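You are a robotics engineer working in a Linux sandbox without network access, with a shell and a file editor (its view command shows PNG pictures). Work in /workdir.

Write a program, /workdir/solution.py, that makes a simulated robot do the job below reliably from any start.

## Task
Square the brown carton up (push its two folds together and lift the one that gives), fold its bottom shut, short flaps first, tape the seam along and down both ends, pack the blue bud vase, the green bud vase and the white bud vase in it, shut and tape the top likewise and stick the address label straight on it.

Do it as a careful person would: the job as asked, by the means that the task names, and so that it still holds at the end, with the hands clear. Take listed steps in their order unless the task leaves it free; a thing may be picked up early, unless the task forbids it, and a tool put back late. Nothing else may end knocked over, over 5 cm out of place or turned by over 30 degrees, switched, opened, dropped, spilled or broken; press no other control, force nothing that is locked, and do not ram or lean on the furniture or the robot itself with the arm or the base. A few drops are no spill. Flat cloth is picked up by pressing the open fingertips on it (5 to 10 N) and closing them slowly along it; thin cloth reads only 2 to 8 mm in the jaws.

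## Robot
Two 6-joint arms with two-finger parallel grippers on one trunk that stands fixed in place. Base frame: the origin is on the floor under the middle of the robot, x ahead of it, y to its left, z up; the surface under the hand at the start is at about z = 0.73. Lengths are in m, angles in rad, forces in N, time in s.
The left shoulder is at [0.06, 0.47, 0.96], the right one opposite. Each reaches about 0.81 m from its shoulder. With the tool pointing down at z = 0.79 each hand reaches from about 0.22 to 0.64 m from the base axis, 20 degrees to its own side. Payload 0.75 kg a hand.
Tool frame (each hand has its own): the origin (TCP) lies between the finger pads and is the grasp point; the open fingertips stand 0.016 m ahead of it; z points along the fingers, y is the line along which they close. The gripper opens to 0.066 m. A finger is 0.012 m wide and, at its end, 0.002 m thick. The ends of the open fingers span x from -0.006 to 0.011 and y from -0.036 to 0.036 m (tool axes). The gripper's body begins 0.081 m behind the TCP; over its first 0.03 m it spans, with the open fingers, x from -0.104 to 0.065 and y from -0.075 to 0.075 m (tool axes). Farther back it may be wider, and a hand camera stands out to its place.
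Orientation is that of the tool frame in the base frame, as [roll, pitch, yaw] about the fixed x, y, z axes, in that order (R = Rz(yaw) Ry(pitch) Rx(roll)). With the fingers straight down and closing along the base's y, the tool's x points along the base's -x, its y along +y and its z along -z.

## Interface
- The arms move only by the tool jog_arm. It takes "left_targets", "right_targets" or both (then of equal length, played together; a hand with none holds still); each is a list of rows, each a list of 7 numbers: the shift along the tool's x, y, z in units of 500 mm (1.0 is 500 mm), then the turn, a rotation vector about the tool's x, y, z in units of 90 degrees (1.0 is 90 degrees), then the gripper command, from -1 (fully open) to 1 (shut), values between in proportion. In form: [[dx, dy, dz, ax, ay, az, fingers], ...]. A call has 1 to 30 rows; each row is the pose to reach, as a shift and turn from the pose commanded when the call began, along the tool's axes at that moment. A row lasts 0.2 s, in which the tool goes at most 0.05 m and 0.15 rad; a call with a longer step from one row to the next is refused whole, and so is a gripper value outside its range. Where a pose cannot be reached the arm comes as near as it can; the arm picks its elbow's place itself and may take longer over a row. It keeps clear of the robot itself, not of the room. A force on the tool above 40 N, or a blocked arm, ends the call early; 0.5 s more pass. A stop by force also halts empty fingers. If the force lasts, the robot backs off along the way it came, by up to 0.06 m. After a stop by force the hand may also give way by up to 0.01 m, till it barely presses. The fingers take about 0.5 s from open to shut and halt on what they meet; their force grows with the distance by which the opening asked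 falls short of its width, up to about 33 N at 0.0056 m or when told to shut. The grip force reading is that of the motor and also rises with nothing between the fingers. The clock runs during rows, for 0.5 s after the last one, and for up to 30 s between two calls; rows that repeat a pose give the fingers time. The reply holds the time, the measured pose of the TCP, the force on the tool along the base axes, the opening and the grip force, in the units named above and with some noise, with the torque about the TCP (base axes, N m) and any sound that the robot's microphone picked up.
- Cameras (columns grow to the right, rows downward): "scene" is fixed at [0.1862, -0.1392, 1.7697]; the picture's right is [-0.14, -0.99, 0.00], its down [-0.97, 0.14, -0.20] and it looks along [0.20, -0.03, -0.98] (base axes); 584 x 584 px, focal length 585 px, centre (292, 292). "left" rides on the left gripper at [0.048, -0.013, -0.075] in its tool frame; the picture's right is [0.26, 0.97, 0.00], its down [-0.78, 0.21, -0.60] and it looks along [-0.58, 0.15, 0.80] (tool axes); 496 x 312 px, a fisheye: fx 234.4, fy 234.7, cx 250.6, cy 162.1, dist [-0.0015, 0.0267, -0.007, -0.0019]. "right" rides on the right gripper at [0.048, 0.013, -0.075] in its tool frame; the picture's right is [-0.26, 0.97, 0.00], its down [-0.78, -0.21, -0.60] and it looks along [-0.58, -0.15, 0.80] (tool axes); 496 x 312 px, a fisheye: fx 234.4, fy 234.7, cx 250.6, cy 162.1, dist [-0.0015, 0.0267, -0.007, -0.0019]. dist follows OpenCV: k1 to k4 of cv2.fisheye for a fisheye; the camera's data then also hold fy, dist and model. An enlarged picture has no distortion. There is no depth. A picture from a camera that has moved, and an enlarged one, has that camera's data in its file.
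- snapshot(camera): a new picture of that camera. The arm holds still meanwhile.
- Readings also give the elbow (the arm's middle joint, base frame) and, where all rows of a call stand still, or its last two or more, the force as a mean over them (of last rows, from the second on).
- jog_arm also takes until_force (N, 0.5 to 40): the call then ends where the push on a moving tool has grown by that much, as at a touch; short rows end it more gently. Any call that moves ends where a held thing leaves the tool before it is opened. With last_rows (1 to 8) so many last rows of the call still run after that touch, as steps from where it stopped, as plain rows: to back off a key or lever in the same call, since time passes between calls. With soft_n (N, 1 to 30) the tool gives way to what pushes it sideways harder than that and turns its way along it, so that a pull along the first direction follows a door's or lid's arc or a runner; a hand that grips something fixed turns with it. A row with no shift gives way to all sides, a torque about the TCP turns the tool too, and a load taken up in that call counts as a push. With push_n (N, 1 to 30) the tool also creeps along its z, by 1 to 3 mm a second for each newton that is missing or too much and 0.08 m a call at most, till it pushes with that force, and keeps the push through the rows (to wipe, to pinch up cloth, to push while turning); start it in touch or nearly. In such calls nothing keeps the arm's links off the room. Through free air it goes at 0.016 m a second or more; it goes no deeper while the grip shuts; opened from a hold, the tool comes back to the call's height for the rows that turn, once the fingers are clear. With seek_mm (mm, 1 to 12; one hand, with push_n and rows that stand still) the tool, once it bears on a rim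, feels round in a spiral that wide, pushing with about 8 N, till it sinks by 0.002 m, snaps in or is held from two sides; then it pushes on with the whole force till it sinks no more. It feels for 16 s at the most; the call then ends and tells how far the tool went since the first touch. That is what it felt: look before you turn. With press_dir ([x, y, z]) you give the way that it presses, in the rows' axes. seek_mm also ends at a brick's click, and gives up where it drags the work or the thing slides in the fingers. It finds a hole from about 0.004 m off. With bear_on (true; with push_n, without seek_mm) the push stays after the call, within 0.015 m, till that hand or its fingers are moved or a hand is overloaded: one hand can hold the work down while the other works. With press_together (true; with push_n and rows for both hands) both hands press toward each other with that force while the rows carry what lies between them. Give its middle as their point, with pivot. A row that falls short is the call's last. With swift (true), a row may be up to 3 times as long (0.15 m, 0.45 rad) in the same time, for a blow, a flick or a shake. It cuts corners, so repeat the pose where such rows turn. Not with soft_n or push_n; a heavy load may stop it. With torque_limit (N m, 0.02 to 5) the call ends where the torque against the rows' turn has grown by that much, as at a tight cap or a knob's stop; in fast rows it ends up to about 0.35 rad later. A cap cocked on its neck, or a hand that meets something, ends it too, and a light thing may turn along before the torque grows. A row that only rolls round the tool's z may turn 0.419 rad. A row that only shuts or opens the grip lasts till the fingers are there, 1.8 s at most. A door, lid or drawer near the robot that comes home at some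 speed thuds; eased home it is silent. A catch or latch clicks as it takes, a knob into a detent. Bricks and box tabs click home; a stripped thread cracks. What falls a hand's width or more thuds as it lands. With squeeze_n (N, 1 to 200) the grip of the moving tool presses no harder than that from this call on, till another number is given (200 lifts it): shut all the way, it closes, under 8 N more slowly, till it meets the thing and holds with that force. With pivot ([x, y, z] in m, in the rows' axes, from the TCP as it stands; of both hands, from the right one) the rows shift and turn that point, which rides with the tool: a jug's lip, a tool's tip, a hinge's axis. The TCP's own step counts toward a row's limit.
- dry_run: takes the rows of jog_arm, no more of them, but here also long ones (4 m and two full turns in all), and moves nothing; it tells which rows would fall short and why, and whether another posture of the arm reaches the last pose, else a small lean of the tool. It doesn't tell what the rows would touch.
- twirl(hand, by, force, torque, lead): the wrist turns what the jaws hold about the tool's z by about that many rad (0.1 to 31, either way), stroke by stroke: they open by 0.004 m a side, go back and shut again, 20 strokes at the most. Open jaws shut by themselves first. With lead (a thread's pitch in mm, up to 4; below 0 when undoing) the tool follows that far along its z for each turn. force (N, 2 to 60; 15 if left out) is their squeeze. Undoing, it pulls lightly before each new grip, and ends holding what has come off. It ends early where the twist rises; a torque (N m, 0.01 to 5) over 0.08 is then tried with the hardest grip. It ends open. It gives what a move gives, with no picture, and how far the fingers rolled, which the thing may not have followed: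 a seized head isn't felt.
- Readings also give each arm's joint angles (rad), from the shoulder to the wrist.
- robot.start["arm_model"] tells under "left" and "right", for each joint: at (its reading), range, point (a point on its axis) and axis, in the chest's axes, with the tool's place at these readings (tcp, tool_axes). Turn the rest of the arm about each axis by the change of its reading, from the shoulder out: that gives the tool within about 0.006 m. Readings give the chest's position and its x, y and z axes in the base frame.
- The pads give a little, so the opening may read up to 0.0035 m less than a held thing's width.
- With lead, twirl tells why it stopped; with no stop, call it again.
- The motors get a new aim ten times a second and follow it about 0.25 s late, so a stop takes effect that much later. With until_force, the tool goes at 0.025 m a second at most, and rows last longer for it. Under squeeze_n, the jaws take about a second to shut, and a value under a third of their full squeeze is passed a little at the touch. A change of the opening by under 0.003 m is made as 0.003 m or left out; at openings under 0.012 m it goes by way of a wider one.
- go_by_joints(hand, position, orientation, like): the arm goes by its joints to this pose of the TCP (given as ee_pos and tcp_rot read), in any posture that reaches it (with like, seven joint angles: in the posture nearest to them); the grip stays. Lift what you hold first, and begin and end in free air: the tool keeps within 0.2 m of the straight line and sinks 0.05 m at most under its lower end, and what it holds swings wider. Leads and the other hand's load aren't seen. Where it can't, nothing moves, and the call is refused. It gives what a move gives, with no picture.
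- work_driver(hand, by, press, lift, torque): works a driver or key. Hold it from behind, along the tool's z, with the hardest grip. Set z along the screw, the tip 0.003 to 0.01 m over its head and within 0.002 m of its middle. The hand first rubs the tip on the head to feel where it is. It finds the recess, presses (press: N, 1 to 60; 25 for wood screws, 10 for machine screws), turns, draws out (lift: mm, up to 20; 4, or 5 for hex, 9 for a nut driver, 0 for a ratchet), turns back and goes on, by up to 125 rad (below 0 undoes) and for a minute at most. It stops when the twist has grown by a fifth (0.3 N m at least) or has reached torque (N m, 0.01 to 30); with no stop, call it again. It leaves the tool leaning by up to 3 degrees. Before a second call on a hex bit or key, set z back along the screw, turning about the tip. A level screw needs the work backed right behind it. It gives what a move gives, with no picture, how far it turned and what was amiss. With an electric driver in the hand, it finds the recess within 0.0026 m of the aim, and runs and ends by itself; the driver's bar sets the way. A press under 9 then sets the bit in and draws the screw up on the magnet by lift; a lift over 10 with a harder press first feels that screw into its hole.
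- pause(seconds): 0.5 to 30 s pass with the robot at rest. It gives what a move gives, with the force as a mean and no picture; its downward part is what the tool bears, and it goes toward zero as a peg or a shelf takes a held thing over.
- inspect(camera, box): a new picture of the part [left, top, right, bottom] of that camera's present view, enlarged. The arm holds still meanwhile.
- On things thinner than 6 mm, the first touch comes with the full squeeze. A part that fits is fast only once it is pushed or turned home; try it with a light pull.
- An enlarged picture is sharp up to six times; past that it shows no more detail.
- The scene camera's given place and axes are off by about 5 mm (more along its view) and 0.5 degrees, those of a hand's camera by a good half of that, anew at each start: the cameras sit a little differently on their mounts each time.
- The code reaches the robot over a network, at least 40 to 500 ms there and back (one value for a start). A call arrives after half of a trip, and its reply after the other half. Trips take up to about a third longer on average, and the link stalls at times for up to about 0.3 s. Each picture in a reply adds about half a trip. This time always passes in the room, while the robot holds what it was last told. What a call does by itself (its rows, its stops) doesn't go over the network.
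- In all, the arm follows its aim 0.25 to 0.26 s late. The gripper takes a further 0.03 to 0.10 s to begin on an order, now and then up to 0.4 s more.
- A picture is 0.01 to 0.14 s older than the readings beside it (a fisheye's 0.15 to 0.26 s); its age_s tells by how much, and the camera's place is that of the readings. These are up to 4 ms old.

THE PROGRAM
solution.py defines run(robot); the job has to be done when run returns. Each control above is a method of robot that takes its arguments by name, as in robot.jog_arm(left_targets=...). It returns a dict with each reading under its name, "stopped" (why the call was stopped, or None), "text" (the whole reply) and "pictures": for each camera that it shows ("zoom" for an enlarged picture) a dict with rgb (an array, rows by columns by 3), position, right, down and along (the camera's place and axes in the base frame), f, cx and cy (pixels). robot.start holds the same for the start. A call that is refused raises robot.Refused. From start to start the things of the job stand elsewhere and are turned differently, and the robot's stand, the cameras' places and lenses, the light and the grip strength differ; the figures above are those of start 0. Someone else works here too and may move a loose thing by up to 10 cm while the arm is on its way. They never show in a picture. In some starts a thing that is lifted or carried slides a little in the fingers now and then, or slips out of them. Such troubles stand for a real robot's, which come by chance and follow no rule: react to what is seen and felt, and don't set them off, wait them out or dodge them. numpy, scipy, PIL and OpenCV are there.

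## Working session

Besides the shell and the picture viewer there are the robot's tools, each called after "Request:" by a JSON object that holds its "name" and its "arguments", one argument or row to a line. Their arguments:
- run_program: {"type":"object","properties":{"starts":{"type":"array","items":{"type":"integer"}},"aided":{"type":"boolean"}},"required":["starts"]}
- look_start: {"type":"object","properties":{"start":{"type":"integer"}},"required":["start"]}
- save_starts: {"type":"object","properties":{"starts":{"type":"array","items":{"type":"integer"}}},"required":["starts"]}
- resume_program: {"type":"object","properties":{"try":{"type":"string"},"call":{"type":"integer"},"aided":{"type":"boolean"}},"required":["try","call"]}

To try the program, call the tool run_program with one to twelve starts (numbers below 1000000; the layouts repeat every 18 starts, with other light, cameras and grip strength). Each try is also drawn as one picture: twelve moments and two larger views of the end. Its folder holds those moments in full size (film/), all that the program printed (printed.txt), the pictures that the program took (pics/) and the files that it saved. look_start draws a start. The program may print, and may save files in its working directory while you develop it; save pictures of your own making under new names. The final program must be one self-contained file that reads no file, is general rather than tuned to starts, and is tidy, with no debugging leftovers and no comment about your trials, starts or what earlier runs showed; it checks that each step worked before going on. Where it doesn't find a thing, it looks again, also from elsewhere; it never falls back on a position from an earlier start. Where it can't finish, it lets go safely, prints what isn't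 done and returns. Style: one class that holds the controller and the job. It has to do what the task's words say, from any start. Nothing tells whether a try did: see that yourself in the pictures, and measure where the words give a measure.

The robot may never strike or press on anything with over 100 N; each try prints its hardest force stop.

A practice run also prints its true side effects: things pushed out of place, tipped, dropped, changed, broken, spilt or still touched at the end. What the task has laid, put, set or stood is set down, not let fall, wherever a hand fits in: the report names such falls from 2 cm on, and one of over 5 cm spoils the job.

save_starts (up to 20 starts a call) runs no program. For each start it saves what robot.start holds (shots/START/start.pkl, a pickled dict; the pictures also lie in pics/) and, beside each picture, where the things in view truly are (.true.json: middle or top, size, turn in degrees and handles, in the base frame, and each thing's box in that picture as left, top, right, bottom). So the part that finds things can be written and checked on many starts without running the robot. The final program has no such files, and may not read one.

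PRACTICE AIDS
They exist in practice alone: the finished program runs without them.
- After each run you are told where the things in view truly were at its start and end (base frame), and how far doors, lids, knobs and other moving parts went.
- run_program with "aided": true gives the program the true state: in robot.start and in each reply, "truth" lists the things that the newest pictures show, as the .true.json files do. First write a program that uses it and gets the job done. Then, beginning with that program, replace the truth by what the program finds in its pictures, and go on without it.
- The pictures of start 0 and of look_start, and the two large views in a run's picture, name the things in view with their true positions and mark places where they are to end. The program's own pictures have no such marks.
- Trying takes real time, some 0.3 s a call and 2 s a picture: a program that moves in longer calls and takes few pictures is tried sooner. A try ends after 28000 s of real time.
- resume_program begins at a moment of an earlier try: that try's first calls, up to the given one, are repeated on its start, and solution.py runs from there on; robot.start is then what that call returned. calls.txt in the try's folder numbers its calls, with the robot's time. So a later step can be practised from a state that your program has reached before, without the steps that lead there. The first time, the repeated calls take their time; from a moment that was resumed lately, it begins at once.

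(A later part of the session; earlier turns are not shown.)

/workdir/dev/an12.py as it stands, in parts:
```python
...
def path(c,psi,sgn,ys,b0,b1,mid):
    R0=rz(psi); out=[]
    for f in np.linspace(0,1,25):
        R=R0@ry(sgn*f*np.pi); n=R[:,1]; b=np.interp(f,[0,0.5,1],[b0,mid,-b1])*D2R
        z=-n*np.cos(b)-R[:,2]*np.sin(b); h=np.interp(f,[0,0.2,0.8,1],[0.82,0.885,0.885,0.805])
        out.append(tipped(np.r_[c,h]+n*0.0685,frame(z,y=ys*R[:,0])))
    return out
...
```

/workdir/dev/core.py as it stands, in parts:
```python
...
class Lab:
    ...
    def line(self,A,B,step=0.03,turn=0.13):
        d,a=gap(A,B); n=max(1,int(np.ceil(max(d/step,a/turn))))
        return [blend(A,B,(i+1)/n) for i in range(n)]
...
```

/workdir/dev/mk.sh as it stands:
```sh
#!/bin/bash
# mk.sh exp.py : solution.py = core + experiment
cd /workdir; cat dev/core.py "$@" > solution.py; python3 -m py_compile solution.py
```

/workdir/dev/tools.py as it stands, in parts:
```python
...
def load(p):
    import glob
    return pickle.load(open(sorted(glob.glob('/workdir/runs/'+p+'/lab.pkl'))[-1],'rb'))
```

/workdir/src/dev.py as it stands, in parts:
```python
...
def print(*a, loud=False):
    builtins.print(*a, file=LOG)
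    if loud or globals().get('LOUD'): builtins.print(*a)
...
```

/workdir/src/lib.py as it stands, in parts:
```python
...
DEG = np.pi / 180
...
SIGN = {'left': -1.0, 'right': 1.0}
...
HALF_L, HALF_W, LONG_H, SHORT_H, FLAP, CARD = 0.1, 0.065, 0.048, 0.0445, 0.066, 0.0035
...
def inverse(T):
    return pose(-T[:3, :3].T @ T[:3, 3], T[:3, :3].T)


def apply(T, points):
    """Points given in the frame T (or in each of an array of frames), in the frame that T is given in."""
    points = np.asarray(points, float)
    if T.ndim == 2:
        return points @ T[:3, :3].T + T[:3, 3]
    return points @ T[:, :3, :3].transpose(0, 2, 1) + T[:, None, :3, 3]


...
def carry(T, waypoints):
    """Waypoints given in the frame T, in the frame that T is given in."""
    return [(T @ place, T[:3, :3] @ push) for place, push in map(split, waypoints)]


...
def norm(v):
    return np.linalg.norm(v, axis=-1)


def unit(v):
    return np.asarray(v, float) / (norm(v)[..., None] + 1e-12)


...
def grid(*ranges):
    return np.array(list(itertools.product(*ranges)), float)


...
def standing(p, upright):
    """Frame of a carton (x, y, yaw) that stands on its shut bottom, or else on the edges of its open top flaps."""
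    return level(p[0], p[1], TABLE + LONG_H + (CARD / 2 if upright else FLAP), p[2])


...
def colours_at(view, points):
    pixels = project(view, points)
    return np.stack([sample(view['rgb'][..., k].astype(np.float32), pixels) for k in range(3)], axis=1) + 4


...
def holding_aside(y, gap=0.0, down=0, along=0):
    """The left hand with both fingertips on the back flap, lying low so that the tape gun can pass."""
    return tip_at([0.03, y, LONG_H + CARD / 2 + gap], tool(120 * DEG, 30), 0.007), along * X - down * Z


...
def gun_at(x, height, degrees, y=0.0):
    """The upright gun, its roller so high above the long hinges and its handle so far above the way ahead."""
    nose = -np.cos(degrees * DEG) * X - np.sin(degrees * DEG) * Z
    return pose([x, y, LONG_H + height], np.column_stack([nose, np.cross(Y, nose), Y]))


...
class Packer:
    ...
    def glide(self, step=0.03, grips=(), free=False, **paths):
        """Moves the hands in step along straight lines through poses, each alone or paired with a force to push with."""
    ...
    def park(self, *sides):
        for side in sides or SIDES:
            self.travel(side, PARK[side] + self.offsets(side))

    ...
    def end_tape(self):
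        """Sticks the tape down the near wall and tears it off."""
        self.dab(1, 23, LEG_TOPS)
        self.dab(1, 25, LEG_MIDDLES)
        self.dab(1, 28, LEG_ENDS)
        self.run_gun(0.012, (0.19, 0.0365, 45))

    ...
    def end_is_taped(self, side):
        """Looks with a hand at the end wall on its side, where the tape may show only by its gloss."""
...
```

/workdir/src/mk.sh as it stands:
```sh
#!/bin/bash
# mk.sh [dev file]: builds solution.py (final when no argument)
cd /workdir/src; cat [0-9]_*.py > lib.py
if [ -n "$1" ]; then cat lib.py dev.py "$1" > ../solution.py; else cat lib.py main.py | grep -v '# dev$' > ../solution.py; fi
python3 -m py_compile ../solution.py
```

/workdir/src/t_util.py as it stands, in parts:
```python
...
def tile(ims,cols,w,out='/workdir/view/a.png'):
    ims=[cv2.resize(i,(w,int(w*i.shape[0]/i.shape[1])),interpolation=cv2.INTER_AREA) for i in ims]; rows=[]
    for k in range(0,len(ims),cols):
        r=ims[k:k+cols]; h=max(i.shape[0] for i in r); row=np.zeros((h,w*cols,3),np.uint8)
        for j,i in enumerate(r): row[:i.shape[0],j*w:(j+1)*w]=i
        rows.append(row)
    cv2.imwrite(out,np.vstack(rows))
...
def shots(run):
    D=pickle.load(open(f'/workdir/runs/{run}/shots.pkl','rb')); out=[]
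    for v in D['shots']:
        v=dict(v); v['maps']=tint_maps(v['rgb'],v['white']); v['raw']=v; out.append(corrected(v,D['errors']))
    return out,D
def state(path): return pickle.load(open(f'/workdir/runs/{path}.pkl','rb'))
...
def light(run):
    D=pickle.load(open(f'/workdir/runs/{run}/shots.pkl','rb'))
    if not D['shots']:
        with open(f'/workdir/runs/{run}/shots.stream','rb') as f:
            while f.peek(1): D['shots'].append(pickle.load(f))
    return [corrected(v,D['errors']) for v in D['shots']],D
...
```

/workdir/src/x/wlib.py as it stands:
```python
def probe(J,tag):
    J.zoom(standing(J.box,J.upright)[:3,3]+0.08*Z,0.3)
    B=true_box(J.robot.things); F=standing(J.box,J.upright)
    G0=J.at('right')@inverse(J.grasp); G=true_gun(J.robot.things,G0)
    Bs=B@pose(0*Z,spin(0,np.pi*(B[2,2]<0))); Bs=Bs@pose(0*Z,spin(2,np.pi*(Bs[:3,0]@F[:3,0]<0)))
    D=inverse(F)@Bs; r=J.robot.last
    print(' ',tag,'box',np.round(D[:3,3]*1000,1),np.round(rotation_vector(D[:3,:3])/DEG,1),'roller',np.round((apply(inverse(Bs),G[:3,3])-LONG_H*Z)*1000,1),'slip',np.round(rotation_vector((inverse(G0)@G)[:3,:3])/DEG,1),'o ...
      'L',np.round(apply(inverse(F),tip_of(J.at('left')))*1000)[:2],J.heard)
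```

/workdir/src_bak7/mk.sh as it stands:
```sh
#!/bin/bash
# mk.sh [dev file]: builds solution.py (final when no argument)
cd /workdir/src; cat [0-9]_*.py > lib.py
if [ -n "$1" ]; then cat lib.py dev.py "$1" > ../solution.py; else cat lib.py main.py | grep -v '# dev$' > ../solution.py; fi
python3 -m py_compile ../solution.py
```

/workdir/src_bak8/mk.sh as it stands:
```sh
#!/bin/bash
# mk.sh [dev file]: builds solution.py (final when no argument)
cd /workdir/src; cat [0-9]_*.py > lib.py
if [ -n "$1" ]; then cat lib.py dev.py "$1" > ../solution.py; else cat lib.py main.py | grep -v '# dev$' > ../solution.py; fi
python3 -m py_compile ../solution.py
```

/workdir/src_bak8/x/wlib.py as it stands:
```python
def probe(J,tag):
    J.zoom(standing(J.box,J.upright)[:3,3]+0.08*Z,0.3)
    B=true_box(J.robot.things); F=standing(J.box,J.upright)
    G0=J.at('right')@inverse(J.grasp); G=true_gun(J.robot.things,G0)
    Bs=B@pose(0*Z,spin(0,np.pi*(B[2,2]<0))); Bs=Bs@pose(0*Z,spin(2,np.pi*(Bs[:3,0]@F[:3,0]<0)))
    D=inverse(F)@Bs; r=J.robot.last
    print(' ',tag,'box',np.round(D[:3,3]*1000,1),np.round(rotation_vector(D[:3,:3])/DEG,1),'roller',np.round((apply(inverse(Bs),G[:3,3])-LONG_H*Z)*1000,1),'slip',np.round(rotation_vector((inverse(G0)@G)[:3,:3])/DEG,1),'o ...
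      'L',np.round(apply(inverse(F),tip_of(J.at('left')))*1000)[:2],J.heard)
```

```bash
cd /workdir/src; cat > t49.py <<'EOF'
from t_util import *
import os,re
out=[]
for d in sorted(sum((glob.glob('/workdir/runs/%s_start*'%r) for r in sys.argv[1:]),[])):
    run=os.path.basename(d)
    if not os.path.exists(d+'/shots.pkl'): continue
    V,D=light(run)
    for m,up in(('m6',False),('m13',True)):
        if not os.path.exists(d+'/%s.pkl'%m): continue
        s=state(run+'/'+m); F=standing(s['box'],up)
        for v in V:
            if s['calls']-24<v['call']<s['calls'] and v['camera']!='scene':
                p=apply(inverse(F),v['position']); e=-SIGN[v['camera']]
                if 0.11<e*p[0] and norm(p)<0.4:
                    out.append(dict(run=run,up=up,view={k:x for k,x in v.items() if k not in('truth',)},F=F,e=e,p=p))
pickle.dump(out,open('legs.pkl','wb')); print(len(out))
EOF
python3 t49.py 118 123 129; cat > t50.py <<'EOF'
from t_util import *
L=pickle.load(open('legs.pkl','rb')); ims=[]
for k,l in enumerate(L):
    P=grid([l['e']*(HALF_L+CARD)],np.arange(-0.08,0.08,0.001),LONG_H-np.arange(-0.015,0.105,0.001))
    c=np.nan_to_num(colours_at(l['view'],apply(l['F'],P))-4).reshape(160,120,3).transpose(1,0,2)[:,:,::-1]
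    im=np.ascontiguousarray(np.clip(c,0,255).astype(np.uint8)); s=unit(l['p']-[l['e']*0.1035,0,0.03])
    cv2.putText(im,'%d %s%s%s %d'%(k,l['run'][-2:],'T' if l['up'] else 'B',l['view']['camera'][0],np.arccos(abs(s[0]))/DEG),(2,115),0,0.4,(0,255,0),1); cv2.line(im,(0,15),(8,15),(255,0,255)); ims.append(im)
tile(ims,10,160)
EOF
python3 t50.py
```

```text
80
```

View /workdir/view/a.png

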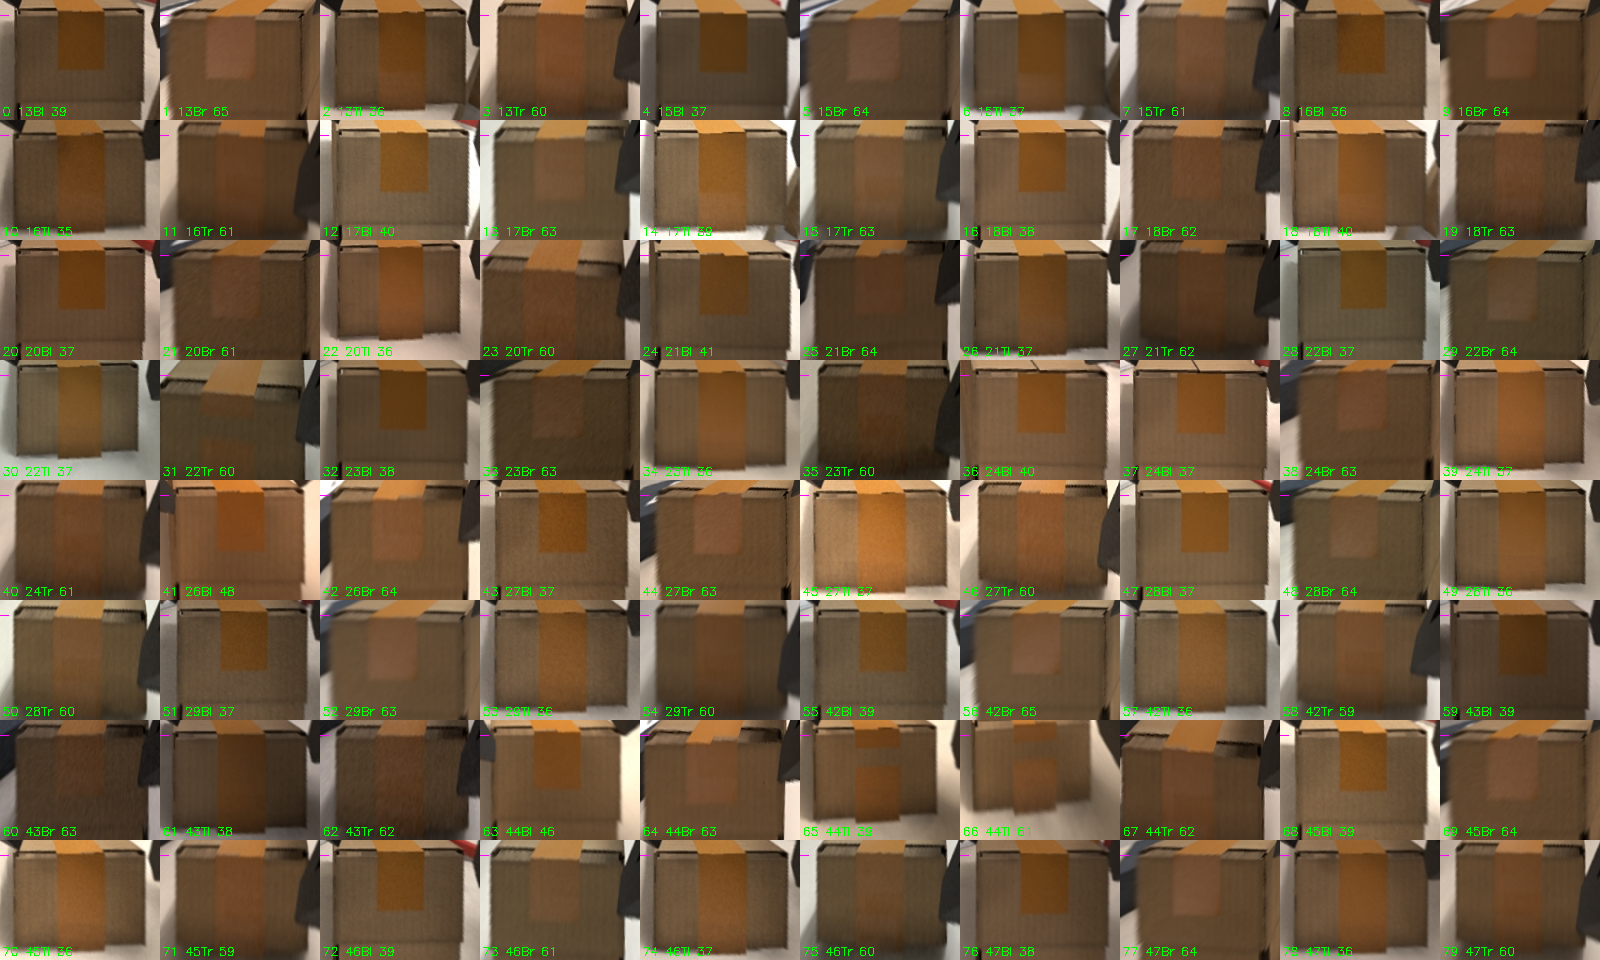

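```bash
cd /workdir/src; cat x/wlib.py - > x/w15.py <<'EOF'
STATE='130_start4044/in'
def experiment(J):
    J.tag='dabs'
    mg=J.measure_grasp
    def m(): mg(); probe(J,'after')
    J.measure_grasp=m
    J.end_tape()
    frame=standing(J.box,J.upright)
    J.glide(left=carry(frame, [holding_aside(-0.028), holding_aside(-0.03, 0.02), holding_aside(-0.15, 0.08)]))
    J.glide(right=carry(frame, [gun_at(0.12, 0.06, 70, 0.03) @ J.grasp]))
    J.park(); J.end_is_taped('left')
EOF
./mk.sh x/w15.py
```

```text
(no output)
```

Request:
{"name": "resume_program", "arguments": {
  "try": "130_start4044",
  "call": 989,
  "aided": true
}}

```text
start 4044: the program ran to its end; ended at 1510 s after 26 calls; force stops 0; side effects: parcel gun is still touched; picture: runs/131_start4044/film.png
truly, at the start (base frame, m): brown carton middle [0.361, -0.284, 0.732], turned -46.0 degrees; bud vase middle [0.359, -0.016, 0.777], turned -98.0 degrees; brown carton inside top [0.331, -0.313, 0.798], turned -46.0 degrees; bud vase middle [0.364, 0.08, 0.777], turned -98.0 degrees; bud vase middle [0.28, 0.039, 0.777], turned -98.0 degrees; address label middle [0.491, -0.092, 0.805], turned -92.0 degrees; vase board middle [0.323, 0.038, 0.736], turned 82.0 degrees; brown carton left bottom flap middle [0.281, -0.312, 0.738], turned to 0.0 degrees (shut 90.0, open 0.0); brown carton front bottom flap middle [0.303, -0.34, 0.732], turned to 0.1 degrees (shut 90.0, open 0.0); brown carton left wall middle [0.337, -0.258, 0.738], turned to 2.0 degrees (shut 90.0, open 0.0); brown carton back bottom flap middle [0.392, -0.434, 0.74], turned to 0.0 degrees (shut 90.0, open 0.0); brown carton back wall middle [0.451, -0.378, 0.74], turned to 178.0 degrees (shut 90.0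, open 0.0); brown carton left top flap middle [0.393, -0.205, 0.738], turned to 0.0 degrees (shut 90.0, open 0.0); brown carton front top flap middle [0.42, -0.228, 0.732], turned to 0.0 degrees (shut 90.0, open 0.0); brown carton back top flap middle [0.51, -0.321, 0.74], turned to -0.2 degrees (shut 90.0, open 0.0); label feeder middle [0.523, -0.093, 0.767], turned -92.0 degrees
truly, at the end (base frame, m): brown carton middle [0.417, -0.166, 0.78], turned -39.0 degrees; address label middle [0.491, -0.092, 0.805], turned -92.0 degrees; red tape gun middle [0.152, -0.291, 0.969], turned -131.0 degrees; brown carton left top flap middle [0.323, -0.176, 0.824], turned to 90.0 degrees (shut 90.0, open 0.0); brown carton back top flap middle [0.357, -0.246, 0.828], turned to 90.1 degrees (shut 90.0, open 0.0); brown carton left wall middle [0.297, -0.156, 0.78], turned to 88.9 degrees (shut 90.0, open 0.0); brown carton back wall middle [0.336, -0.272, 0.78], turned to 91.1 degrees (shut 90.0, open 0.0); brown carton front top flap middle [0.397, -0.192, 0.828], turned to 90.4 degrees (shut 90.0, open 0.0); brown carton right top flap middle [0.43, -0.262, 0.824], turned to 90.0 degrees (shut 90.0, open 0.0); vase board middle [0.323, 0.038, 0.736], turned 82.0 degrees; brown carton right wall middle [0.456, -0.283, 0.78], turned to 88.9 degrees (shut 90.0, open 0.0)
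truly, parts that move: brown carton left bottom flap turns from 90 (shut) to 0 (open) degrees: 0 at the start, 0 to 89.7 on the way, 89.7 at the end; brown carton front bottom flap turns from 90 (shut) to 0 (open) degrees: 0.1 at the start, 0.1 to 90 on the way, 90 at the end; brown carton left wall turns from 90 (shut) to 0 (open) degrees: 2 at the start, 2 to 89 on the way, 88.9 at the end; brown carton back bottom flap turns from 90 (shut) to 0 (open) degrees: 0 at the start, 0 to 0 on the way, 0 at the end; brown carton back wall turns from 90 (shut) to 0 (open) degrees: 178 at the start, 91 to 178 on the way, 91.1 at the end; brown carton left top flap turns from 90 (shut) to 0 (open) degrees: 0 at the start, 0 to 90 on the way, 90 at the end; brown carton front top flap turns from 90 (shut) to 0 (open) degrees: 0 at the start, -10.3 to 90.4 on the way, 90.4 at the end; brown carton back top flap turns from 90 (shut) to 0 (open) degrees: -0.2 at the start, -10.1 to 90.4 on the way, 90.1 at the end
end 1509.7 calls 1015 real 24 step 12 MB 156
```

```bash
cd /workdir; cat runs/131_start4044/log.txt | grep -v "^   gun \[" | cut -c1-190
```

```text
   slip [ 0.806 -1.043 -1.764] [-0.502 -0.638  3.118] 0.925
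  after box [3.1 1.7 0.2] [-0.1 -0.1 -0. ] roller [143.    3.1 -17.6] slip [-0.6 -1.4  0.3] op 0.0223 24 L [ 31. -22.] ['heard: rip']
   slip [ 0.01   0.525 -1.279] [0.111 1.996 4.12 ] 0.96875
  after box [2.4 1.7 0.2] [-0.  -0.1  0.1] roller [145.5  15.7 -36.9] slip [ 0.3 -3.2  0.1] op 0.0231 25 L [ 31. -22.] ['heard: rip']
   slip [-0.298 -0.353 -0.536] [-0.429  0.04   3.257] 0.9259259259259259
  after box [2.4 1.7 0.2] [-0.  -0.1  0.1] roller [143.   10.8 -46.2] slip [ 1.3 -4.1  0.4] op 0.0239 24 L [ 31. -22.] ['heard: rip']
   >> 1005 ['heard: snap']
    leg left ############################ (4mm + 2mm each)
end 1509.7 calls 1015 real 24 step 12 MB 156
```

```bash
cd /workdir; wc -l src/[0-9]_*.py; ls src/x | tail -30
```

```text
   289 src/1_base.py
   127 src/2_models.py
   223 src/3_vision.py
    49 src/4_calibration.py
   392 src/5_moves.py
   293 src/6_control.py
   218 src/7_find.py
   620 src/8_stages.py
   146 src/9_job.py
  2357 total
l2.py
label.py
leaf.py
llib.py
open.py
pack.py
q1.py
short.py
square.py
survey.py
tape.py
tape2.py
top.py
turn1.py
w1.py
w10.py
w11.py
w12.py
w13.py
w14.py
w15.py
w2.py
w3.py
w4.py
w5.py
w6.py
w7.py
w8.py
w9.py
wlib.py
```

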